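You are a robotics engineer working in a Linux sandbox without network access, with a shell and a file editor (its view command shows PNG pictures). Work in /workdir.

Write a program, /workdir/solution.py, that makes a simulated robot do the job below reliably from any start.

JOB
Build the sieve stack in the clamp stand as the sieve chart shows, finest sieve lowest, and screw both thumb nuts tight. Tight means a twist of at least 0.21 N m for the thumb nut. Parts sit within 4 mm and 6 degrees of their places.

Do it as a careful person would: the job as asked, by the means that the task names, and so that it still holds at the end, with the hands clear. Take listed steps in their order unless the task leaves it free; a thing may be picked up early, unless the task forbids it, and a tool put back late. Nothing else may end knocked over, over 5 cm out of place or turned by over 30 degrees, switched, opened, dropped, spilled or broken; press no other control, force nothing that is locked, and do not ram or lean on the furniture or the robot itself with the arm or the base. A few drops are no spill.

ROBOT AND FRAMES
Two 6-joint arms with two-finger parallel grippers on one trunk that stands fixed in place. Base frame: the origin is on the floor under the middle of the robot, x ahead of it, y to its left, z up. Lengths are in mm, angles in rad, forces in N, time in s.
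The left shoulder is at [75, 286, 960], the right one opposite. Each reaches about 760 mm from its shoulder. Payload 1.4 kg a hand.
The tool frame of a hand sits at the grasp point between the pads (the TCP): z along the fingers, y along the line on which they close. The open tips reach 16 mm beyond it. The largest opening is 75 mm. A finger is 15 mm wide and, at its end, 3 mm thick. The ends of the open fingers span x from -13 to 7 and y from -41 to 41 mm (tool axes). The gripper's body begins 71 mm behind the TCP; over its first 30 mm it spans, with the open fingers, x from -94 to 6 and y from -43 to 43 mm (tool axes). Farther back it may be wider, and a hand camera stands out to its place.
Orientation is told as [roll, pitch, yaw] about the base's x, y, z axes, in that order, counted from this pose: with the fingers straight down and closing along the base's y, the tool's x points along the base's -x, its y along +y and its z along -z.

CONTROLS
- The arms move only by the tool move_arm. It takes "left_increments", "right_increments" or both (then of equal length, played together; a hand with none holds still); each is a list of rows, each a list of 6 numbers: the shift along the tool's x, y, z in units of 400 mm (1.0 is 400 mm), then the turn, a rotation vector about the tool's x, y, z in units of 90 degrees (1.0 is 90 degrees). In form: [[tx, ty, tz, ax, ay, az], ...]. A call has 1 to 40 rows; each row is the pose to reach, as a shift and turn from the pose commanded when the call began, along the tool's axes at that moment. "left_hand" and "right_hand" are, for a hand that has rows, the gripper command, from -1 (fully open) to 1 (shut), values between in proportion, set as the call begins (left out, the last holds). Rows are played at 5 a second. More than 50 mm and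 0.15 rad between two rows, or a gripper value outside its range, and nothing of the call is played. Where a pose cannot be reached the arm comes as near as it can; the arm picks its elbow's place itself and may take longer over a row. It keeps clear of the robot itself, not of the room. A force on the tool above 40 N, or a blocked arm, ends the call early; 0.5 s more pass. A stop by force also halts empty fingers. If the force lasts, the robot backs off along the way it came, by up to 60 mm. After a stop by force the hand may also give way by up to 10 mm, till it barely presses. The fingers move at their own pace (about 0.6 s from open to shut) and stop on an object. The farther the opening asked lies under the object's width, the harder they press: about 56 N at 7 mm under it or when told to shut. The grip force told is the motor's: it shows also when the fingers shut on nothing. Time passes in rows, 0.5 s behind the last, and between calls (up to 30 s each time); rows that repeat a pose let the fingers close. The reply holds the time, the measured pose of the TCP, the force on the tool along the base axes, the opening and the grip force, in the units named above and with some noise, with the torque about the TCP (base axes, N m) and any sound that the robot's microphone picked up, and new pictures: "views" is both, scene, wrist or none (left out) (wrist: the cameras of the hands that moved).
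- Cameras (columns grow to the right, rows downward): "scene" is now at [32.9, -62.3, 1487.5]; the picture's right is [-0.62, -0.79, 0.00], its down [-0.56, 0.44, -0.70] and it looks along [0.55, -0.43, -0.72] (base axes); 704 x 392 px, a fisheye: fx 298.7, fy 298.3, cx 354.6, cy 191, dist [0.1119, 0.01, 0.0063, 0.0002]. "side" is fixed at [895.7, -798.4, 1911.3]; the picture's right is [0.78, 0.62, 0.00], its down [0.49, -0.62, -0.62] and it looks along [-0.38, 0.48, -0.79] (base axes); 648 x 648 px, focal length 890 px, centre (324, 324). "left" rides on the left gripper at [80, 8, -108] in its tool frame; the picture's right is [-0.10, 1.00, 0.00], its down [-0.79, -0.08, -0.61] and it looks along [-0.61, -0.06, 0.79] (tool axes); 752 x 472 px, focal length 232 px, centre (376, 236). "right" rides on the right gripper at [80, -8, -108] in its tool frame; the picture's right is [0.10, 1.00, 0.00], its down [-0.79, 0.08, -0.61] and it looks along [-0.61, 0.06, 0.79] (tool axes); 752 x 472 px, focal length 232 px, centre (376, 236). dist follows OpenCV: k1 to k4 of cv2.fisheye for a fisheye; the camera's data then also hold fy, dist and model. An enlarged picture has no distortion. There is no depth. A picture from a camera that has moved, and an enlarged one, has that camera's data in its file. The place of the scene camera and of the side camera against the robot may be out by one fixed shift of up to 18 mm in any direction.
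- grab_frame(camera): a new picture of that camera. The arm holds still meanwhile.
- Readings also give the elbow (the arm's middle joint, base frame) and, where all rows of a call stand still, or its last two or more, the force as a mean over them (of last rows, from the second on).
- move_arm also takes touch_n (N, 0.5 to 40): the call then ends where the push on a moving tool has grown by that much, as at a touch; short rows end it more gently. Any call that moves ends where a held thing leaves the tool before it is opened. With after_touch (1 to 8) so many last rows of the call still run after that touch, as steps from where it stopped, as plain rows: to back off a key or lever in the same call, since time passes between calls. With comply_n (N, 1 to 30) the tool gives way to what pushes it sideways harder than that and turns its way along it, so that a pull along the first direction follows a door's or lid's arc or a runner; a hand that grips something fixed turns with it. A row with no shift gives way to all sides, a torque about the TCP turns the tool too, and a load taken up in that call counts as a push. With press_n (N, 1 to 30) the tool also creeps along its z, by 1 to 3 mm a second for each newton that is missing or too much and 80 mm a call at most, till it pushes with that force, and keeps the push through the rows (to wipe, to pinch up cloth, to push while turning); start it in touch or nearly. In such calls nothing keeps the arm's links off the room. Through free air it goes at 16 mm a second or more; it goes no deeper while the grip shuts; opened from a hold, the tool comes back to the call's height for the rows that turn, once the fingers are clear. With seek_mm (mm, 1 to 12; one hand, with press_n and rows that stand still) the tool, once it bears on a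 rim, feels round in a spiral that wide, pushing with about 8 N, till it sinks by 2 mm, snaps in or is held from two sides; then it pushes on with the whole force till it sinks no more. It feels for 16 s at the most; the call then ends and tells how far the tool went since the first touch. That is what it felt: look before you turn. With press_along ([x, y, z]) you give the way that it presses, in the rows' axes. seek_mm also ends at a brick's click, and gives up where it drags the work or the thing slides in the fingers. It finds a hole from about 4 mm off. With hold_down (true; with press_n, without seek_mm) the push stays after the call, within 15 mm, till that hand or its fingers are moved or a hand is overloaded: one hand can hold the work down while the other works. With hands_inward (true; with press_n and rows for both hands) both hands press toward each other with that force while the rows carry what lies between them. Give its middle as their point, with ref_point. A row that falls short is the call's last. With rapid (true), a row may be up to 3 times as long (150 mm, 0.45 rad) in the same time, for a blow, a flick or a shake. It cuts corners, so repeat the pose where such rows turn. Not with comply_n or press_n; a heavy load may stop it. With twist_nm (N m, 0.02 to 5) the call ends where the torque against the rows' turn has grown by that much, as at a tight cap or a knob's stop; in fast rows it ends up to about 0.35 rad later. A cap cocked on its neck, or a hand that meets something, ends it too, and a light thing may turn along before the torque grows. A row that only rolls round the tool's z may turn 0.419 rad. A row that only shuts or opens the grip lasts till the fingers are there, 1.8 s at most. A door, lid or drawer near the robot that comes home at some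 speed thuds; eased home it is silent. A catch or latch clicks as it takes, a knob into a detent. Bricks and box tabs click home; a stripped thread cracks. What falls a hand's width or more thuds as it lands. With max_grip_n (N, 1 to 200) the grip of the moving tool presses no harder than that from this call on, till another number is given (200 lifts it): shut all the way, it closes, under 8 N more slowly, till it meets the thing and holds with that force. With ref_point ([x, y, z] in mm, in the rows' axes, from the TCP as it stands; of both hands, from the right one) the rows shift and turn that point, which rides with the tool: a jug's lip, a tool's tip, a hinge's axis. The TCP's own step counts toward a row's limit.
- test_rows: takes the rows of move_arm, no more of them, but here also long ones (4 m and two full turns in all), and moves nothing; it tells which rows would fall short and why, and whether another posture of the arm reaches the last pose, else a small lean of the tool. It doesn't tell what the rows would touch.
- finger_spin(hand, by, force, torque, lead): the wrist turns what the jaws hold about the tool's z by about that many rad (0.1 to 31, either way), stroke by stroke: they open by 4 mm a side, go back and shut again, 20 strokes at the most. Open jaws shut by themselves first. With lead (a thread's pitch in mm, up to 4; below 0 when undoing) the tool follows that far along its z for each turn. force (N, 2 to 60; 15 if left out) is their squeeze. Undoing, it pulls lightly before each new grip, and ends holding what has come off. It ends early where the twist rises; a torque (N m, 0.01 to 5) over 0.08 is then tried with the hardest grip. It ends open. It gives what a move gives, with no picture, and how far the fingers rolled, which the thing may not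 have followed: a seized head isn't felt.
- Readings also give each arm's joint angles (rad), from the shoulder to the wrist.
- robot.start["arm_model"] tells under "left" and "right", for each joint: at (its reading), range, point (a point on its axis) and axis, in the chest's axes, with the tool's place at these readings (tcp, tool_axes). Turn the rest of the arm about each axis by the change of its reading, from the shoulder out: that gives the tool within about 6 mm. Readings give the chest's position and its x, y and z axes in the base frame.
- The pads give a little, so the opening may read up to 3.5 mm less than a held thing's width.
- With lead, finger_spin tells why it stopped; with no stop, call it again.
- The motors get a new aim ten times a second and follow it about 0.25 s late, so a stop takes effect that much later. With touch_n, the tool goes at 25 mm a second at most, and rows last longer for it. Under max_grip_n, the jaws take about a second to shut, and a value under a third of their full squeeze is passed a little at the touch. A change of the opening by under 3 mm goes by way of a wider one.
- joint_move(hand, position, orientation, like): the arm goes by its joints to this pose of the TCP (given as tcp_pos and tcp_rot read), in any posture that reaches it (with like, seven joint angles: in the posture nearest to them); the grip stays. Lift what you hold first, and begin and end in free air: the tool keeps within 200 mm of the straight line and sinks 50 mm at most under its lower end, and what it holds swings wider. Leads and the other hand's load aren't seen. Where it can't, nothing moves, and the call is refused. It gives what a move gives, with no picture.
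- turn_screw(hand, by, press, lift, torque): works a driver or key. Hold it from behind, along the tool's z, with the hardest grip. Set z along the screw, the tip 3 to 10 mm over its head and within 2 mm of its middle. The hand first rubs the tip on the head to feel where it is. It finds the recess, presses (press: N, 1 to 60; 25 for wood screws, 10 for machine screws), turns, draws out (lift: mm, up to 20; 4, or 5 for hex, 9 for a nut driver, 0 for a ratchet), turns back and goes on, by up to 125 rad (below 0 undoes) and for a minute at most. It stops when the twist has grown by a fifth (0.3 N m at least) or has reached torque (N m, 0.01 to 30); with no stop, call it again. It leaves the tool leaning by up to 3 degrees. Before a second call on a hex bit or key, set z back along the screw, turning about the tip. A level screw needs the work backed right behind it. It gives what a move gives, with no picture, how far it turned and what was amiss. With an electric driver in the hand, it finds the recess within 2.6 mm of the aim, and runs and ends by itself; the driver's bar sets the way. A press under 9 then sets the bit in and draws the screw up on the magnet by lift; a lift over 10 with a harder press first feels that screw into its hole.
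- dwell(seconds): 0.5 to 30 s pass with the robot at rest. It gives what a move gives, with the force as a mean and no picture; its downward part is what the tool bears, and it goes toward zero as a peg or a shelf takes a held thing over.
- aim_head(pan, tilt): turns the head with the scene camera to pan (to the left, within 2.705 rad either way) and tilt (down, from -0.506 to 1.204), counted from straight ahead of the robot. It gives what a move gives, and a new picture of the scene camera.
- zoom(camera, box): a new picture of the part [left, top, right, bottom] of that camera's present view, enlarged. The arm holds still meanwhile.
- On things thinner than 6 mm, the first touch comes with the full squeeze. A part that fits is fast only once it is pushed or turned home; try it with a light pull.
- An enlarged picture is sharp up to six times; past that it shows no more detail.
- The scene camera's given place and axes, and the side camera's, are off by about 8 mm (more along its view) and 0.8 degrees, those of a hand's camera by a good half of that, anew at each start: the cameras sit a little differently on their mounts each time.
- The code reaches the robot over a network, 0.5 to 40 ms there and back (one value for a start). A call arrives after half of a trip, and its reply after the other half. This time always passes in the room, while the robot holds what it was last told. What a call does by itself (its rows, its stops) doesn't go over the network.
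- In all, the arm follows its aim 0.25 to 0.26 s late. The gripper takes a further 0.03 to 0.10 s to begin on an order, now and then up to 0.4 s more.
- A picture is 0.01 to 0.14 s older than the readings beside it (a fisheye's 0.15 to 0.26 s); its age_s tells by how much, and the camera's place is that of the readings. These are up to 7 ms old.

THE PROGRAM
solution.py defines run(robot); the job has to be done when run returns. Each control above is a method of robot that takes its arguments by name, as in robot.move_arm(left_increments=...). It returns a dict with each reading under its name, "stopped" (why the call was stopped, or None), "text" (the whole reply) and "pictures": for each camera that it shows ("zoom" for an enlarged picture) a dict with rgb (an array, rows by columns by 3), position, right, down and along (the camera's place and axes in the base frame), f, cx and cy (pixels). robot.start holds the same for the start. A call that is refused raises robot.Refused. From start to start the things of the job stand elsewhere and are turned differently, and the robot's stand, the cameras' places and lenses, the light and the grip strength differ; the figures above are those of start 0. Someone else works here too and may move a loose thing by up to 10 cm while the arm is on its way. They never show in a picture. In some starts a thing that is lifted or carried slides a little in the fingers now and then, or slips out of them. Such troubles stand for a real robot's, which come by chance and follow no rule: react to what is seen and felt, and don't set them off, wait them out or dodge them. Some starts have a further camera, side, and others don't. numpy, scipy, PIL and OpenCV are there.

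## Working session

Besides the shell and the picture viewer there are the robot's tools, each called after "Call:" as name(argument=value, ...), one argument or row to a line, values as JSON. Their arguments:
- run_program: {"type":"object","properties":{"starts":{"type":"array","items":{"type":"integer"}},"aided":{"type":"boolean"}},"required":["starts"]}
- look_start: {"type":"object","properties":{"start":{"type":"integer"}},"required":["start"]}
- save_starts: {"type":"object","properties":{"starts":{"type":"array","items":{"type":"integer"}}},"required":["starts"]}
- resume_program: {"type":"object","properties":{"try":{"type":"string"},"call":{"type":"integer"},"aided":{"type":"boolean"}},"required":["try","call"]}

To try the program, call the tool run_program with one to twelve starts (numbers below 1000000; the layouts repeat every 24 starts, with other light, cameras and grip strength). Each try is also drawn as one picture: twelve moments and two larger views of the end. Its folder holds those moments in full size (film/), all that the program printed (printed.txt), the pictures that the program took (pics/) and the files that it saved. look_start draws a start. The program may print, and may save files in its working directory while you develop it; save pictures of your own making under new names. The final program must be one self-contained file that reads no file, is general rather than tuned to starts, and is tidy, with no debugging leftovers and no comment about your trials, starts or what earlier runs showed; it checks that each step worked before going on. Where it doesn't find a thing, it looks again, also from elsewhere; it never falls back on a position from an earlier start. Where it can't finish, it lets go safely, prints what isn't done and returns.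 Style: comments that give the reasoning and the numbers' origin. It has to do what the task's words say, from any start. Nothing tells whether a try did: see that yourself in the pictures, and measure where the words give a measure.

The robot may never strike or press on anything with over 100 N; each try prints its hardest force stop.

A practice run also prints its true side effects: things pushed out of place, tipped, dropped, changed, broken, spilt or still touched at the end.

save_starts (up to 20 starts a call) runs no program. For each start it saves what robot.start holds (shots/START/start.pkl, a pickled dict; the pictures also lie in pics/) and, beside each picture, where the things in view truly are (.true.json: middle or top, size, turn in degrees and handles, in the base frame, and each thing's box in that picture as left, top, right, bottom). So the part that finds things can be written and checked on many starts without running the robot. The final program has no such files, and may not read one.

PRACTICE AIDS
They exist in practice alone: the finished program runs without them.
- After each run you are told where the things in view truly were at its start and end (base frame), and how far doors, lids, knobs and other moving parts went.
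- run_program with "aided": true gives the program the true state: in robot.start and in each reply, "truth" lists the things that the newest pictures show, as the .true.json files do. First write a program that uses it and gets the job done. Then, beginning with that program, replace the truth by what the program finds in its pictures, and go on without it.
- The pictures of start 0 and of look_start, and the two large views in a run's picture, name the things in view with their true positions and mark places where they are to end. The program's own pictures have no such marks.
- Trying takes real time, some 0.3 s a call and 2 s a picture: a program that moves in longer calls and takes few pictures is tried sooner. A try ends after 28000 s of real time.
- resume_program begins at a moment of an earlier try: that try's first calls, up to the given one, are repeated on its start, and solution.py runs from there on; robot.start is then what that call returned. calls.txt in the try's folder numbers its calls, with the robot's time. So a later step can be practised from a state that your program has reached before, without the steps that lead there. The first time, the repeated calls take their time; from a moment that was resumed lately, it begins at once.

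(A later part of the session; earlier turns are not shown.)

```bash
cd /workdir && cat src/e_arm.py src/f_plan.py
```

```text
# ---------------------------------------------------------------------------
# The arms: reach, clearance, moves and the hand's camera.
# ---------------------------------------------------------------------------

# Link lengths from robot.start["arm_model"]: the first joint's place, then the
# offset to the shoulder, upper arm, cranked forearm, wrist, hand, and the TCP
# beside the hand's axis.
ARM_BASE = np.array([60.0, 300.0, 960.0])
SHOULDER, UPPER_ARM, FOREARM, CRANK = 20.0, 264.0, np.hypot(245, 60), np.arctan2(60, 245)
WRIST, HAND, TCP_ASIDE = 73.95, 166.4, 44.0
# The joints' ranges, less 0.03 for the lead of the commands; the elbow always stays a little bent.
LOWEST = np.array([-2.5, -1.53, CRANK + 0.15, -1.536, -1.536, -2.06])
HIGHEST = np.array([2.5, 2.06, 3.05, 1.536, 1.536, 2.06])
# Friction holds each joint this far behind its command, whichever way it goes.
STICKING = np.array([0.001, 0.0055, 0.0015, 0.013, 0.009, 0.009])
WIDEST = 75.0


def posture(base, pose):
    """The six joint angles for a pose, and how many mm more the arm could stretch."""
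    position, axes = pose
    wrist = position - HAND * axes[:, 2] - TCP_ASIDE * axes[:, 0] - base
    out = unit(flat(wrist))
    across = np.cross(Z, out)
    link = unit(axes[:, 2] - (axes[:, 2] @ across) * across)
    x, z = (wrist - WRIST * link) @ out - SHOULDER, (wrist - WRIST * link)[2]
    bend = np.arccos(np.clip((x * x + z * z - UPPER_ARM ** 2 - FOREARM ** 2) / (2 * UPPER_ARM * FOREARM), -1, 1))
    lift = np.arctan2(x, z) - np.arctan2(FOREARM * np.sin(bend), UPPER_ARM + FOREARM * np.cos(bend))
    unrolled = np.cross(across, link)
    joints = [bearing(out), lift, bend + CRANK, wrap(np.arctan2(link @ out, link[2]) - lift - bend - CRANK),
              np.arcsin(np.clip(axes[:, 2] @ across, -1, 1)),
              np.arctan2(np.cross(unrolled, axes[:, 0]) @ axes[:, 2], unrolled @ axes[:, 0])]
    return np.array(joints), UPPER_ARM + FOREARM - np.hypot(x, z)


def links(base, joints):
    """For six joint angles: the places of the elbow and of both wrist joints, and the hand's pose."""
    swing, lift, elbow, pitch, sideways, roll = joints
    out, across = ahead(swing), ahead(swing + 90 * DEG)
    ways = np.array([np.sin(a) * out + np.cos(a) * Z for a in (lift, lift + elbow - CRANK, lift + elbow + pitch)])
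    places = base + SHOULDER * out + np.cumsum(ways * [[UPPER_ARM], [FOREARM], [WRIST]], 0)
    unrolled, along = np.cross(across, ways[2]), np.cos(sideways) * ways[2] + np.sin(sideways) * across
    axes = turn(along * roll) @ np.c_[unrolled, np.cross(along, unrolled), along]
    return places, (places[2] + axes @ (TCP_ASIDE, 0, HAND), axes)


def reach_margin(base, pose):
    """How far, in mm, a pose lies inside the arm's range; a joint's 0.01 rad counts as 1 mm."""
    joints, stretch = posture(base, pose)
    return min(stretch, 100 * np.delete(np.minimum(joints - LOWEST, HIGHEST - joints), 2).min())


@functools.cache
def hand_balls(side, gap):
    """Balls (x, y, z, radius) in the tool frame that cover the hand; the camera comes first."""
    balls = [(92, 9 * side, -122, 15)] + [(x, side * x / 10, -126, 8) for x in range(0, 80, 12)]
    balls += [(x, y, -86, 15) for x in (-79, -55, -33, -9) for y in (-28, 0, 28)]
    balls += [(-TCP_ASIDE, 0, -130, 42)]
    backs, depths, thicknesses = np.array(FINGER[4:0:-1]).T
    for z in range(-65, 17, 9):
        back, thick = np.interp(z, depths, backs), np.interp(z, depths, thicknesses)
        balls += [(x, s * (gap / 2 + y), z, 0.5) for x in np.linspace(back, 7, int(2.7 - back / 10))
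                  for y in (0, thick) for s in (-1, 1)]
    return np.array(balls)


def posts_of(parts):
    """Upright cylinders (x, y, top, radius) that cover these parts."""
    return np.array([(*(p.pose[0] + p.pose[1] @ (x, y, top)), radius)
                     for p in parts for x, y, radius, top in p.shape.posts]).reshape(-1, 4)


def between(a, b, step=20.0, angle=0.1):
    """Evenly spaced poses after a, up to b."""
    rotation = turn_vector(b[1] @ a[1].T)
    n = int(max(norm(b[0] - a[0]) / step, norm(rotation) / angle)) + 1
    return [(a[0] + (b[0] - a[0]) * k / n, turn(rotation * k / n) @ a[1]) for k in range(1, n + 1)]


def moved(pose, shift):
    return pose[0] + shift, pose[1]


def heading(axes):
    """The yaw of a hand."""
    return bearing(np.cross(axes[:, 1], Z))


class Arm:
    """One arm with its hand and camera. Poses are in the frame in which the parts were
    found; the readings differ from it by offset and skew, which the camera keeps up to date."""

    def __init__(self, robot, name):
        self.robot, self.name = robot, name
        self.side = 1 if name == "left" else -1
        self.base = ARM_BASE * (1, self.side, 1)
        self.offset, self.skew = np.zeros(3), LEVEL
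        self.sag = np.zeros(6)  # how far weight holds each joint off its command
        self.mount, self.calibrated = (np.zeros(3), LEVEL), False
        self.held = self.hold = None  # the part in the hand, and its pose in the tool frame
        self.taken_at = None  # where that part stood, and the offset and skew there
        self.free_height = 0.0  # the hand must rise to this before it may go anywhere else
        self.read(robot.start)
        self.aim = self.reading
        self.camera = View.of(robot.start["pictures"][name], inverse(self.reading))

    def read(self, reply):
        self.reading = (np.array(reply[self.name + "_tcp_pos"], float),
                        Rotation.from_euler("xyz", reply[self.name + "_tcp_rot"]).as_matrix() @ FINGERS_DOWN)
        self.gap = reply[self.name + "_finger_gap"]
        self.torque = reply[self.name + "_wrist_torque"][2]

    @property
    def pose(self):
        return self.reading[0] - self.offset, self.reading[1] @ self.skew

    def as_read(self, pose):
        return pose[0] + self.offset, pose[1] @ self.skew.T

    def joints(self, pose):
        return np.clip(posture(self.base, self.as_read(pose))[0], LOWEST, HIGHEST)

    def reach(self, poses):
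        return min(reach_margin(self.base, self.as_read(pose)) for pose in poses)

    def clearances(self, poses, gap, posts, bench, load=None):
        """For each pose, how far the arm and its load (shape, hold) stay from the
        posts, and the camera, which hangs under a tilted hand, from the bench."""
        balls = hand_balls(self.side, round(gap))
        if load:
            rim = [(*compose(load[1], (x * X + y * Y + radius * ahead(a), LEVEL))[0], 2)
                   for x, y, radius, _ in load[0].posts for a in np.arange(0, 2 * np.pi, 8 / radius)]
            balls = np.r_[balls, rim]
        radii = np.r_[balls[:, 3], [52] * 4]  # wrist and forearm are up to 90 mm thick
        found = []
        for pose in poses:
            elbow, *wrist = links(self.base - self.offset, self.joints(pose))[0]
            at = np.r_[pose[0] + balls[:, :3] @ pose[1].T, wrist, np.linspace(wrist[0], elbow, 5)[1:3]]
            aside = norm(at[:, None, :2] - posts[:, :2]) - posts[:, 3]
            over = at[:, None, 2] - posts[:, 2]
            apart = np.where((aside > 0) & (over > 0), np.hypot(aside, over), np.maximum(aside, over))
            found.append((apart - radii[:, None]).min(initial=at[0, 2] - radii[0] - bench))
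        return np.array(found)

    def play(self, aims, opening=None, **options):
        """Command these poses, one a row."""
        if opening is not None:
            options[self.name + "_hand"] = 1 - 2 * opening / WIDEST
        aims = [aim for a, b in itertools.pairwise([self.aim, *aims]) for aim in between(a, b, 48, 0.145)]
        for first in range(0, len(aims), 40):
            steps = [compose(inverse(self.aim), aim) for aim in aims[first:first + 40]]
            options[self.name + "_increments"] = [np.r_[shift / 400, turn_vector(axes) / (90 * DEG)].tolist()
                                                  for shift, axes in steps]
            reply = self.robot.move_arm(**options)
            self.read(reply)
            short = any("out of reach" in key for key in reply)
            # After a stop the robot takes the pose that it got to as its command.
            self.aim = self.reading if reply["stopped"] or short else aims[first + len(steps) - 1]
            if reply["stopped"]:
                raise Trouble(f"the {self.name} arm was stopped ({reply['stopped']})")

    def move(self, *poses, step=12.0):
        """Go through these poses in straight lines, step mm a row. Left alone, friction and weight would
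        put the hand up to 10 mm off, so each joint's command leads by what they take from it."""
        path = [self.pose]
        for pose in poses:
            path += between(path[-1], pose, step)
        joints = np.array([self.joints(pose) for pose in path])
        commands = joints[1:] + self.sag + STICKING * np.tanh(np.diff(joints, axis=0) / 0.0015)
        aims = [links(self.base, command)[1] for command in commands]
        self.play(aims + aims[-1:])
        # The sag is learnt in small steps, so that a hand that meets something does not come to press on it.
        behind = np.clip(joints[-1] - self.joints(self.pose), -0.006, 0.006)
        self.sag = np.clip(self.sag + 0.4 * behind, -0.025, 0.025)
        if norm(self.pose[0] - poses[-1][0]) > 25:
            raise Trouble(f"the {self.name} arm falls short")

    def set_opening(self, opening):
        self.play([self.aim] * 3, opening, max_grip_n=200)

    def holding(self):
        low, high = GRIPS[self.held.shape][2]
        return low < self.gap < high

    def settle(self, goal, aside=1.0, up=2.0, tries=4):
        """Bring the hand within these distances of goal; each move scatters by about 0.6 mm."""
        for _ in range(tries):
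            lack = goal[0] - self.pose[0]
            if norm(lack[:2]) < aside and abs(lack[2]) < up and norm(turn_vector(goal[1] @ self.pose[1].T)) < 1.2 * DEG:
                break
            self.move(goal)

    def rise(self):
        self.settle(moved(self.pose, max(0, self.free_height - self.pose[0][2]) * Z), 5, 6, 2)

    def lower(self, goal):
        """Sink to goal in steps of 6 mm. Where the hand stays 6 mm
        behind, it presses with about 4 N; it then eases off and stops."""
        for pose in between(moved(goal, (self.pose[0] - goal[0]) * Z), goal, 6):
            self.move(pose)
            if (self.pose[0] - pose[0])[2] > 6:
                return self.move(self.pose)

    def route(self, goal, posts, bench):
        """Poses that lead to goal: straight if that is free, else drawn back or lifted on the way."""
        start = self.pose
        load = self.held and (self.held.shape, self.hold)

        high = max(start[0][2], goal[0][2])
        middle = between(start, goal, norm(goal[0] - start[0]) * 0.6 + 1e-6, 9)[0]
        routes = [[goal], [moved(start, (high - start[0][2]) * Z), moved(goal, (high - goal[0][2]) * Z), goal]]
        for back, up, home in itertools.product((0, 50, 100, 150, 200, -50), (0, 40, 80), (self.base, -1e4 * X)):
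            a, b, c = (moved(pose, up * Z + back * unit(flat(home - pose[0]))) for pose in (start, middle, goal))
            routes += [[b, goal], [a, goal], [c, goal], [a, c, goal]]
        # 25 mm of room are wanted, less only near an end that has less itself.
        at_ends = self.clearances([start, goal], self.gap, posts, bench, load)
        best, most = None, -np.inf
        for route in routes:
            poses = [p for a, b in itertools.pairwise([start, *route]) for p in between(a, b, 15)]
            if self.reach(poses) > min(3, self.reach([start, goal]) - 1):
                room = self.clearances(poses, self.gap, posts, bench, load)
                distances = norm(np.array([[position - start[0], position - goal[0]] for position, _ in poses]))
                spare = (room - (at_ends - 3 + 0.15 * distances).min(1, initial=25)).min()
                if spare > most and room.min() > min(6, at_ends.min() - 4):
                    best, most = route, spare
                if most > 0:
                    break
        if best is None or self.reach([goal]) < 0:
            raise Trouble(f"the {self.name} arm has no free way")
        return best

    def outline(self, shape, pose):
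        """Points on the edges that a shape would show to the camera."""
        return pose[0] + shape.edges(pose, self.camera_pose()[0])[0] @ pose[1].T

    def view(self, points, margin):
        """An enlarged picture that shows these points, as far as the camera can, with margin mm around them."""
        to_camera = compose(self.mount, inverse(self.pose))
        points = to_camera[0] + points @ to_camera[1].T
        points = points[self.camera.shows(self.camera.pixels(points))]
        if not len(points):
            raise Trouble(f"the {self.name} hand's camera looks past its work")
        pixels = self.camera.pixels(points)
        size = np.array(self.camera.rgb.shape[1::-1])
        border = margin * self.camera.f / ((points - self.camera.eye) @ self.camera.axes[:, 2:])
        low, high = np.maximum((pixels - border).min(0), 0), np.minimum((pixels + border).max(0), size)
        half = size / 2 * np.clip(((high - low) / size).max(), 1 / 6, 0.98)
        middle = np.clip((low + high) / 2, half + 1, size - half - 1)
        box = np.r_[middle - half, middle + half].round().astype(int).tolist()
        picture = self.robot.zoom(camera=self.name, box=box)["pictures"]["zoom"]
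        view = View.of(picture)
        # The picture's own camera pose is the freshest reading of the arm.
        self.reading = compose((view.eye, view.axes), inverse((self.camera.eye, self.camera.axes)))
        view.eye, view.axes = self.camera_pose()
        return view

    def camera_pose(self):
        return compose(compose(self.pose, inverse(self.mount)), (self.camera.eye, self.camera.axes))

    def calibrate_camera(self):
        """The camera sits up to 15 mm from where it is told; the open fingertips show where.
        Where they do not stand out, the hand is turned to put something else behind them."""
        self.set_opening(WIDEST)
        best = 0.6
        for yaw in (0, -30, 60, -90):
            if yaw:
                self.move((self.pose[0], turn(Z * yaw * DEG * self.side) @ self.pose[1]))
            tips = self.pose[0] + np.array([(7, 45, 16), (-18, -45, -12)]) @ self.pose[1].T
            fit = locate([self.view(tips, 20)], FINGERTIPS, self.pose, 20, 0.5 * DEG, 0.5 * DEG, grain=0.5)
            if fit.support > best:
                self.mount = compose(self.mount, compose(inverse(self.pose), fit.pose))
                best, self.calibrated = fit.support, True
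            if best > 0.75:
                break
        if not self.calibrated:
            raise Trouble(f"the {self.name} hand's camera does not make out its fingertips")

    def in_the_way(self):
        """What rides with the hand and hides things from its camera."""
        load = [(self.held.shape, compose(self.pose, self.hold))] if self.held else []
        return [(gripper(self.gap), self.pose)] + load

    def correct(self, seen, true):
        """Take it that a thing seen at one pose truly has the other: the hand is off by as much."""
        position, axes = compose(compose(true, inverse(seen)), self.pose)
        self.offset, self.skew = self.reading[0] - position, self.reading[1].T @ axes


# ---------------------------------------------------------------------------
# Planning: which arm takes a part, and how the hand is turned at both ends.
# ---------------------------------------------------------------------------

# For each shape: the opening that leaves it free, the one that holds it, the
# range that the opening reads when it is held, and the fingertips' height on it.
# A sieve is held from inside by spreading the fingers: around it they would not
# pass between the rods.
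GRIPS = {SIEVE: (15, 42, (26, 40), 8.5), LID: (48, 0, (19, 26), 10.5), BAR: (48, 0, (20, 27), 2.5),
         SLEEVE: (44, 0, (15, 22), 3.5), NUT: (50, 0, (23, 30), 3.5)}

# The top of the stand is in reach of a tilted hand only, but beyond 52 degrees
# the camera under the hand would meet the bench.
BENCH_TILTS = np.arange(32, 53, 2) * DEG
LEVEL_TILTS = np.arange(72, 91, 2) * DEG
HOVER = 45.0  # this far over a part the fingertips clear it, wherever it truly is
RETREAT = 80.0  # this far back the fingertips are clear of the stand and the bar
LIFT_OUT = 27.0  # takes the fingertips 5 mm over the rim of the sieve that they were in
AMPLE = 14.0  # more ease than this gains nothing


def grip_on(shape, tilt):
    """The hand's pose in the frame of a part that it holds, heading along the part's x.
    The fingertips' lowest corners lie on the part's axis, so the pads bear along its height."""
    axes = hand_axes(0, tilt)
    corner = axes @ (7, 0, 16)
    position = GRIPS[shape][3] * Z - corner
    if shape is SIEVE:
        position[0] = -1.0  # the fingers' edges then meet the rim evenly, ahead and behind
    elif tilt > BENCH_TILTS[-1]:
        position[0] = -22.0  # keeps the bar's near end out of the gripper's body
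    return position, axes


def standing(position, yaw):
    return position, turn(Z * yaw)


class Carry:
    """A way to move a part: ease is the room, in mm, that its tightest spot leaves."""

    def __init__(self, ease, arm, tilt, pick_yaw, place_yaw):
        self.ease, self.arm, self.tilt, self.pick_yaw, self.place_yaw = ease, arm, tilt, pick_yaw, place_yaw


class End:
    """One end of a carry: the part's position, the hand's possible headings (any, if None),
    the stations (back, up) about it that the hand must reach, and the posts around it."""

    def __init__(self, position, yaws, stations, posts):
        self.position, self.yaws, self.stations, self.posts = position, yaws, stations, posts

    def best_yaw(self, arm, shape, tilt, bench):
        """(ease, yaw) of the best heading. 23 mm of reach and 9 mm of clearance
        are ample, and then the heading straight out from the shoulder wins."""
        straight = bearing(self.position - arm.base)
        options = []
        for yaw in straight + np.arange(-70, 71, 7) * DEG if self.yaws is None else self.yaws:
            hand = compose(standing(self.position, yaw), grip_on(shape, tilt))
            poses = [moved(hand, up * Z - back * ahead(yaw)) for back, up in self.stations]
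            ease = min(0.7 * (arm.reach(poses) - 3), AMPLE)
            if ease > 0:
                ease = min(ease, 1.6 * arm.clearances(poses, max(GRIPS[shape][:2]) - 6, self.posts, bench).min())
            options.append((ease - 2 * abs(wrap(yaw - straight)), yaw))
        return max(options)


def plan_carry(arms, shape, pick, place, bench, tilts=BENCH_TILTS):
    """The easiest way from one end to the other. The part stays level, so the tilt is the same at both."""
    carries = []
    for arm, tilt in itertools.product(arms, tilts):
        eases, yaws = zip(*(end.best_yaw(arm, shape, tilt, bench) for end in (pick, place)))
        # Between equals, a moderate tilt and the nearer arm are preferred.
        ease = (min(eases) + 0.1 * max(eases) - 0.2 * abs(tilt - tilts[3]) / DEG
                + 0.005 * arm.side * (pick.position - place.position)[1])
        carries.append(Carry(ease, arm, tilt, *yaws))
    return max(carries, key=lambda carry: carry.ease)
```

```bash
cd /workdir && cat src/g_job.py
```

```text
# ---------------------------------------------------------------------------
# Building the stack.
# ---------------------------------------------------------------------------

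# Each part's seat in the stand's frame, in the chart's order.
SEATS = ([(name, (PLATE_TOP + level * PITCH) * Z) for level, name in enumerate(BANDS)]
         + [("lid", LID_SEAT * Z), ("bar", BAR_SEAT * Z)]
         + [(name, x * X + z * Z) for name, z in (("sleeve", SLEEVE_SEAT), ("nut", THREAD_START))
            for x in (-ROD_X, ROD_X)])

# How far over its seat a part is still engaged with what is under it.
ENGAGED = {SIEVE: SPIGOT, LID: SPIGOT, BAR: ROD_TOP - BAR_SEAT, SLEEVE: ROD_TOP - SLEEVE_SEAT,
           NUT: ROD_TOP - THREAD_START}


class Job:
    """What is known of the bench, and the steps that fit the parts."""

    def __init__(self, robot):
        self.robot = robot
        self.arms = [Arm(robot, "left"), Arm(robot, "right")]
        self.working = None  # the arm that is not parked
        self.bench = None
        self.stand = None  # its shape grows with each part that is fitted
        self.at_stand = {}  # each arm's offset and skew when it last saw the stand
        self.to_fit = list(SEATS)
        self.fitted = []  # the parts on their seats, with poses in the stand's frame
        self.loose = []
        self.last_left = None  # a part where it was last brought, in the stand's frame
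        self.spots = []  # where sieves have stood: places that surely are bench

    # -- getting about --

    def posts(self, without=None):
        return posts_of([p for p in [self.stand, *self.loose] if p and p is not without])

    def facing(self):
        """The heading that goes in between the rods."""
        return wrap(bearing(self.stand.pose[1][:, 1]), np.pi)

    def travel(self, arm, goal):
        if self.working not in (None, arm):
            self.park(self.working)
        self.working, arm.free_height = arm, 0
        arm.move(*arm.route(goal, self.posts(), self.bench or 0), step=25)

    def park(self, arm):
        """Beside the shoulder, out of the head camera's view and of the other arm's way."""
        pose = np.array([170, 450 * arm.side, 1000]) - arm.offset, hand_axes(54 * DEG * arm.side, 0)
        self.travel(arm, pose)
        self.working = None

    def park_all(self):
        for arm in self.arms:
            self.park(arm)

    def back_out(self):
        """After a step has failed: lift the hand free, and put its load back where it was taken."""
        arm = self.working
        if arm:
            arm.rise()
            if arm.held:
                pose, arm.offset, arm.skew = arm.taken_at
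                self.set_down(arm, pose)

    # -- looking --

    def head_tiles(self, pan):
        """Enlarged pictures of the bench; 130 px of the fisheye are about 350 mm there."""
        picture = self.robot.aim_head(pan=pan, tilt=0.95)["pictures"]["scene"]
        tiles = []
        for x, y in itertools.product((380, 600), (300, 40, -220, -480)):
            middle = np.clip(fisheye_pixel(picture, np.array([x, y, BENCH_HEIGHTS.mean()])), 66,
                             np.array(picture["rgb"].shape[1::-1]) - 66)
            box = np.r_[middle - 65, middle + 65].astype(int).tolist()
            tiles.append(View.of(self.robot.zoom(camera="scene", box=box)["pictures"]["zoom"]))
        return tiles

    def survey(self):
        """Find the stand and all parts that are not yet fitted, and let each hand find the stand."""
        self.park_all()
        for pan in (-0.12, 0.15, -0.4):
            tiles = self.head_tiles(pan)
            self.bench = self.bench if self.stand else bench_height(tiles)
            for seen in find_parts(tiles, self.bench, ["stand"], []):
                # With its x always to the left, each seat stays the same from look to look.
                self.stand = Part("stand", STAND, standing(seen.pose[0], bearing(seen.pose[1][:, 0]) % np.pi))
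            if self.stand:
                break
        else:
            raise Trouble("the stand is not to be seen")
        self.assemble()
        self.loose = find_parts(tiles, self.bench, [name for name, _ in self.to_fit], [self.stand])
        self.spots = self.spots or [p.pose[0] for p in self.loose if p.shape is SIEVE]
        left, self.last_left = self.last_left, None
        if left and left.name in self.missing():
            self.loose.append(Part(left.name, left.shape, compose(self.stand.pose, left.pose)))
        for arm in self.arms:
            if not arm.calibrated:
                arm.calibrate_camera()
            self.meet_stand(arm)
            if self.missing():
                self.look_from_hand(arm)

    def missing(self):
        return list((Counter(name for name, _ in self.to_fit) - Counter(p.name for p in self.loose)).elements())

    def assemble(self, without=None):
        self.stand.shape = STAND
        for part in self.fitted:
            if part is not without:
                self.stand.shape = self.stand.shape.joined(part.shape, part.pose[0])

    def meet_stand(self, arm):
        """A first look at the stand, from so far that no error of the arm matters."""
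        facing = self.facing()
        self.travel(arm, (self.stand.pose[0] - 150 * ahead(facing) + 150 * Z, hand_axes(facing, 50 * DEG)))
        self.sight_stand(arm, 45)
        self.sight_stand(arm, 12)

    def look_from_hand(self, arm):
        """Look for the missing parts from beside the stand, past what may hide them from the head."""
        beside = self.stand.pose[0] + 150 * arm.side * Y
        self.travel(arm, (beside - 130 * X + 160 * Z, hand_axes(0, 10 * DEG)))
        self.sight_stand(arm, 30)
        tiles = [arm.view(beside + [(x, y, 0)], 90) for x, y in itertools.product((-100, 80), (-110, 110))]
        self.loose += find_parts(tiles, self.bench, self.missing(), [self.stand, *self.loose])

    def hiding(self, arm, part):
        """What may hide a part from the hand's camera."""
        return arm.in_the_way() + [(p.shape, p.pose) for p in [self.stand, *self.loose]
                                   if p is not part and norm(flat(p.pose[0] - part.pose[0])) < 150]

    def sight_part(self, arm, part, reach):
        """Look at a loose part and bring the hand's pose and the part's into agreement."""
        view = arm.view(arm.outline(part.shape, part.pose), reach + 3)
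        grain = max(0.45 * part.shape.step, reach / 30)
        angle = (1 + reach / 10) * DEG
        fit = locate([view], part.shape, part.pose, reach, angle, angle * (part.shape is BAR),
                     self.hiding(arm, part), grain * (1 + (part.shape is BAR)))
        if fit.support < ENOUGH_SUPPORT:
            raise Trouble(f"the {part.name} is not where it was seen before")
        # Height, tilt and up to 12 mm sideways are the arm's errors; more means that the part lies elsewhere.
        shift = flat(fit.pose[0] - part.pose[0])
        part.pose = standing(part.pose[0] + unit(shift) * max(0, norm(shift) - 12), bearing(fit.pose[1][:, 0]))
        arm.correct(fit.pose, part.pose)

    def sight_stand(self, arm, reach, seat=None):
        """Look at the stand, all of it or the level of one seat, and at the hand's load.
        Corrects the hand's pose by the stand and returns the picture."""
        stand = self.stand
        points = arm.outline(stand.shape, stand.pose)
        if seat:
            points = points[np.abs(points[:, 2] - seat[0][2] + 10) < 55]
        if arm.held:
            points = np.r_[points, arm.outline(arm.held.shape, compose(arm.pose, arm.hold))]
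        for reach in (reach, reach + 20):
            view = arm.view(points, reach)
            angle = min(1 + reach / 7, 6) * DEG
            fit = locate([view], stand.shape, stand.pose, reach, angle, angle, self.hiding(arm, stand),
                         0.5 + reach / 20)
            if fit.support > ENOUGH_SUPPORT:
                arm.correct(fit.pose, stand.pose)
                view.eye, view.axes = arm.camera_pose()
                self.at_stand[arm] = arm.offset, arm.skew
                return view
        raise Trouble(f"the {arm.name} hand's camera does not find the stand")

    def sight_load(self, arm, reach, views=None):
        """See how the part lies in the fingers; it may have slid since the last look."""
        part = arm.held
        if not arm.holding():
            arm.held = None
            raise Trouble(f"the {part.name} is not in the fingers, which read {arm.gap:.0f} mm")
        for reach in (reach, 14):
            views = views or [arm.view(arm.outline(part.shape, compose(arm.pose, arm.hold)), reach + 3)]
            fit = locate(views, part.shape, compose(arm.pose, arm.hold), reach, reach * DEG,
                         reach / 3 * DEG * (part.shape is BAR),
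                         [(gripper(arm.gap), arm.pose), (self.stand.shape, self.stand.pose)],
                         (0.45 if reach < 14 else 0.7) * part.shape.step)
            if fit.support > ENOUGH_SUPPORT:
                arm.hold = compose(inverse(arm.pose), fit.pose)
                return
            views = None
        raise Trouble(f"the {part.name} does not lie in the fingers as it was taken")

    def sight_rod(self, arm, wide, tip):
        """The stack has some play against the rods, so they alone, and a close look
        at this tip, have the last word. Returns that picture."""
        close = arm.view(tip + np.outer((-14, 18), Z), 6)
        stack = Shape(self.stand.shape.bodies[len(RODS.bodies):], 1.0)
        fit = locate([wide, close], RODS, self.stand.pose, 3, 0.6 * DEG, 2 * DEG,
                     arm.in_the_way() + [(stack, self.stand.pose)], 0.6)
        if fit.support > ENOUGH_SUPPORT:
            arm.correct(fit.pose, self.stand.pose)
            wide.eye, wide.axes = close.eye, close.axes = arm.camera_pose()
        return close

    def sight_fit(self, arm, seat, engaged):
        """How far the held part is from its seat: the bar at its worse hole, all else at its axis."""
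        holes = np.outer((-ROD_X, ROD_X) if arm.held.shape is BAR else 0, X)
        views = [self.sight_stand(arm, 7, seat)]
        if engaged > SPIGOT:
            views.append(self.sight_rod(arm, views[0], seat[0] + seat[1] @ holes[-1] + engaged * Z))
        self.sight_load(arm, 3, views)
        position, axes = compose(arm.pose, arm.hold)
        return max(position - seat[0] + holes @ (axes - seat[1]).T, key=lambda miss: norm(miss[:2]))

    # -- carrying --

    def pick(self, carry, part):
        arm, shape = carry.arm, part.shape
        free, holding, _, _ = GRIPS[shape]
        grip = grip_on(shape, carry.tilt)
        part.pose = standing(part.pose[0], carry.pick_yaw)
        # A level hand comes in along the bar, from beyond its end, and sees it from below.
        level = carry.tilt in LEVEL_TILTS
        approach = -1.8 * ahead(carry.pick_yaw) if level else Z

        def before(distance):
            return moved(compose(part.pose, grip), distance * approach)

        arm.set_opening(free)
        self.travel(arm, before(HOVER + 10))
        arm.free_height = before(0)[0][2] + HOVER + 10
        if level:
            self.sight_stand(arm, 25)
        self.sight_part(arm, part, 8 if level else 25)
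        arm.settle(before(28), 1.5, 4)
        self.sight_part(arm, part, 7)
        arm.move(before(14), before(0))
        # So near, the hand hides and shades the part; the last look is good to 2 mm without this one.
        with contextlib.suppress(Trouble):
            self.sight_part(arm, part, 5)
        arm.settle(before(0), 1.2, 1.2)
        if norm(before(0)[0] - arm.pose[0]) > 5:
            raise Trouble(f"the {arm.name} hand does not get to the {part.name}")
        arm.set_opening(holding)
        self.loose.remove(part)
        arm.held, arm.hold = part, compose(inverse(arm.pose), part.pose)
        arm.taken_at = part.pose, arm.offset, arm.skew
        arm.rise()
        self.sight_load(arm, 6)

    def set_down(self, arm, pose):
        """Stand the load at this pose, by feel, and lift the hand clear of it."""
        goal = compose(pose, inverse(arm.hold))
        self.travel(arm, moved(goal, HOVER * Z))
        arm.free_height = goal[0][2] + HOVER + 10
        arm.lower(moved(goal, -20 * Z))
        self.release(arm, pose)
        arm.rise()

    def release(self, arm, pose):
        part, arm.held = arm.held, None
        part.pose = pose
        self.loose.append(part)
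        self.note_left(part, pose)
        arm.set_opening(GRIPS[part.shape][0])

    def note_left(self, part, pose):
        self.last_left = Part(part.name, part.shape, compose(inverse(self.stand.pose), pose))

    def bring_over(self, arm, seat, engaged):
        """Hold the part level and 4 mm clear over its seat. The joints' play moves
        it by a mm or so at each step, so the demand eases from look to look."""
        self.sight_fit(arm, seat, engaged)
        for tolerance in np.linspace(0.8, 1.8, 6) * (1 if arm.held.shape is NUT else 1.4):
            arm.settle(compose(moved(seat, (engaged + 4) * Z), inverse(arm.hold)), 0.8, 2)
            if norm(self.sight_fit(arm, seat, engaged)[:2]) < tolerance:
                return
        raise Trouble(f"the {arm.held.name} does not come to rest over its seat")

    def set_on_stand(self, carry, position, engaged):
        arm, part = carry.arm, carry.arm.held
        seat = standing(position, carry.place_yaw)

        def over(height, back=0):
            return compose(moved(seat, height * Z - back * ahead(self.facing())), inverse(arm.hold))

        # A level hand's camera looks upward, and sees enough of the stand to find it
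        # only from below the seat. It then keeps it in sight in short stages.
        level = carry.tilt in LEVEL_TILTS
        arm.offset, arm.skew = self.at_stand[arm]
        self.travel(arm, over(-25, 80) if level else over(engaged + 22, 70))
        self.sight_load(arm, 6, [self.sight_stand(arm, 30 if level else 20)])
        for height, back in ((-10, 70), (engaged - 15, 60), (engaged + 8, 35)) if level else ():
            arm.settle(over(height, back), 4, 4)
            self.sight_stand(arm, 10)
        arm.settle(over(engaged + 13, 35 if level else 65), 6, 4)
        arm.move(over(engaged + 12))
        arm.free_height = over(engaged + 12)[0][2]
        self.note_left(part, seat)
        for _ in range(3):
            self.bring_over(arm, seat, engaged)
            arm.lower(over(-0.5))
            # More than half way in, a part is surely guided and drops the rest by itself.
            miss = self.sight_fit(arm, seat, 0) if arm.holding() else np.zeros(3)
            if miss[2] < max(2.5, engaged / 2) and norm(miss[:2]) < 6:
                break
            arm.rise()
        else:
            raise Trouble(f"the {part.name} stops {norm(miss):.0f} mm from its seat")
        self.release(arm, seat)
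        if part.shape is SIEVE:
            # Tilting on by 4 degrees wins back the reach that rising costs.
            arm.settle((arm.pose[0] + LIFT_OUT * Z, arm.pose[1] @ turn(-4 * DEG * Y)), 4, 4)
        arm.move(moved(arm.pose, 6 * Z), moved(arm.pose, 6 * Z - RETREAT * ahead(heading(arm.pose[1]))))
        arm.free_height = 0

    def check_seated(self, arm, part, at):
        """With the hand clear, see that the part sits on its seat, and count it to the stand."""
        for _ in range(2):
            view = self.sight_stand(arm, 12)
            fit = locate([view], part.shape, part.pose, 5, 6 * DEG, 0, self.hiding(arm, part), 0.45 * part.shape.step)
            miss = fit.pose[0] - part.pose[0]
            if fit.support > ENOUGH_SUPPORT and norm(miss) < 3.5 and lean(fit.pose[1]) < 5 * DEG:
                self.loose.remove(part)
                self.fitted.append(Part(part.name, part.shape, (at + flat(miss @ self.stand.pose[1]), LEVEL)))
                self.last_left = None
                return self.assemble()
            arm.move(moved(arm.pose, -15 * ahead(heading(arm.pose[1]))))
        raise Trouble(f"the {part.name} does not sit on its seat")

    # -- choosing the way --

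    def fit_next(self):
        name, at = self.to_fit[0]
        position = compose(self.stand.pose, (at, LEVEL))[0]
        candidates = [p for p in self.loose if p.name == name]
        if not candidates:
            raise Trouble(f"the {name} is not to be seen")
        # One that is left on the stand must be put right before another of its kind comes.
        candidates = [p for p in candidates if self.on_stand(p)] or candidates
        carry, part = (self.carry_for_bar if name == "bar" else self.carry_for)(candidates, position)
        self.pick(carry, part)
        self.set_on_stand(carry, position, ENGAGED[part.shape])
        self.check_seated(carry.arm, part, at)
        self.to_fit.pop(0)

    def on_stand(self, part):
        return part.pose[0][2] > self.bench + PLATE_TOP / 2

    def end_at(self, part, position=None):
        """Where a part is taken, or another position for it. The hand's camera
        is not on the rods there, so they are given 8 mm more room."""
        along, posts = bearing(part.pose[1][:, 0]), self.posts(part)
        if not self.on_stand(part):
            posts[posts[:, 3] < 5, 3] += 8
        return End(part.pose[0] if position is None else position,
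                   (along, along + np.pi) if part.shape is BAR else None, ((0, 0), (0, 28), (0, HOVER + 10)), posts)

    def carry_for(self, candidates, position):
        """The easiest carry to a seat, and its part. Where no arm reaches both, the
        part is first stood on a free spot from which the other arm can take it."""
        shape = candidates[0].shape
        yaws = self.facing() + np.arange(-24, 25, 4) * DEG if shape in (SIEVE, LID) else None
        seat = End(position, yaws, [(back, ENGAGED[shape] + 13) for back in (0, RETREAT)], self.posts())
        direct, part = max(((plan_carry(self.arms, shape, self.end_at(p), seat, self.bench), p) for p in candidates),
                           key=lambda option: option[0].ease)
        relays = []
        for spot in self.spots if direct.ease < 5 else ():
            if all(norm(spot - p.pose[0]) > 80 for p in [self.stand, *self.loose]):
                stop = self.end_at(part, spot)
                legs = [plan_carry(self.arms, shape, *ends, self.bench)
                        for ends in ((self.end_at(part), stop), (stop, seat))]
                relays.append((min(leg.ease for leg in legs), spot, legs))
        ease, spot, legs = max(relays, key=lambda relay: relay[0], default=(-np.inf, None, None))
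        if ease < direct.ease + 2:
            return direct, part
        self.pick(legs[0], part)
        self.set_down(legs[0].arm, standing(spot, legs[0].place_yaw))
        return legs[1], part

    def carry_for_bar(self, candidates, position):
        """Only a nearly level hand can hold the bar along the rods' line over their tips, and
        such a hand cannot reach down to the bench. So the bar is first laid on the lid's knob,
        across the rods' line. Returns the carry from there onto the rods."""
        bar, = candidates
        posts, facing = self.posts(bar), self.facing()
        stations = (0, ENGAGED[BAR] + 15), (0, 10), (RETREAT, 10)

        def onto_rods(*yaws):
            rods = End(position, (facing - 90 * DEG, facing + 90 * DEG), stations, posts)
            return plan_carry(self.arms, BAR, End(position, yaws, stations, posts), rods, self.bench, LEVEL_TILTS)

        def onto_knob(yaw):
            return plan_carry(self.arms, BAR, self.end_at(bar), End(position, [yaw], stations[1:], posts), self.bench)

        if self.on_stand(bar):
            return onto_rods(*self.end_at(bar).yaws), bar
        lay, thread = max(((onto_knob(yaw), onto_rods(yaw)) for yaw in facing + np.arange(-40, 41, 10) * DEG),
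                          key=lambda pair: min(carry.ease for carry in pair))
        self.pick(lay, bar)
        self.set_on_stand(lay, position, 0)
        return thread, bar
```

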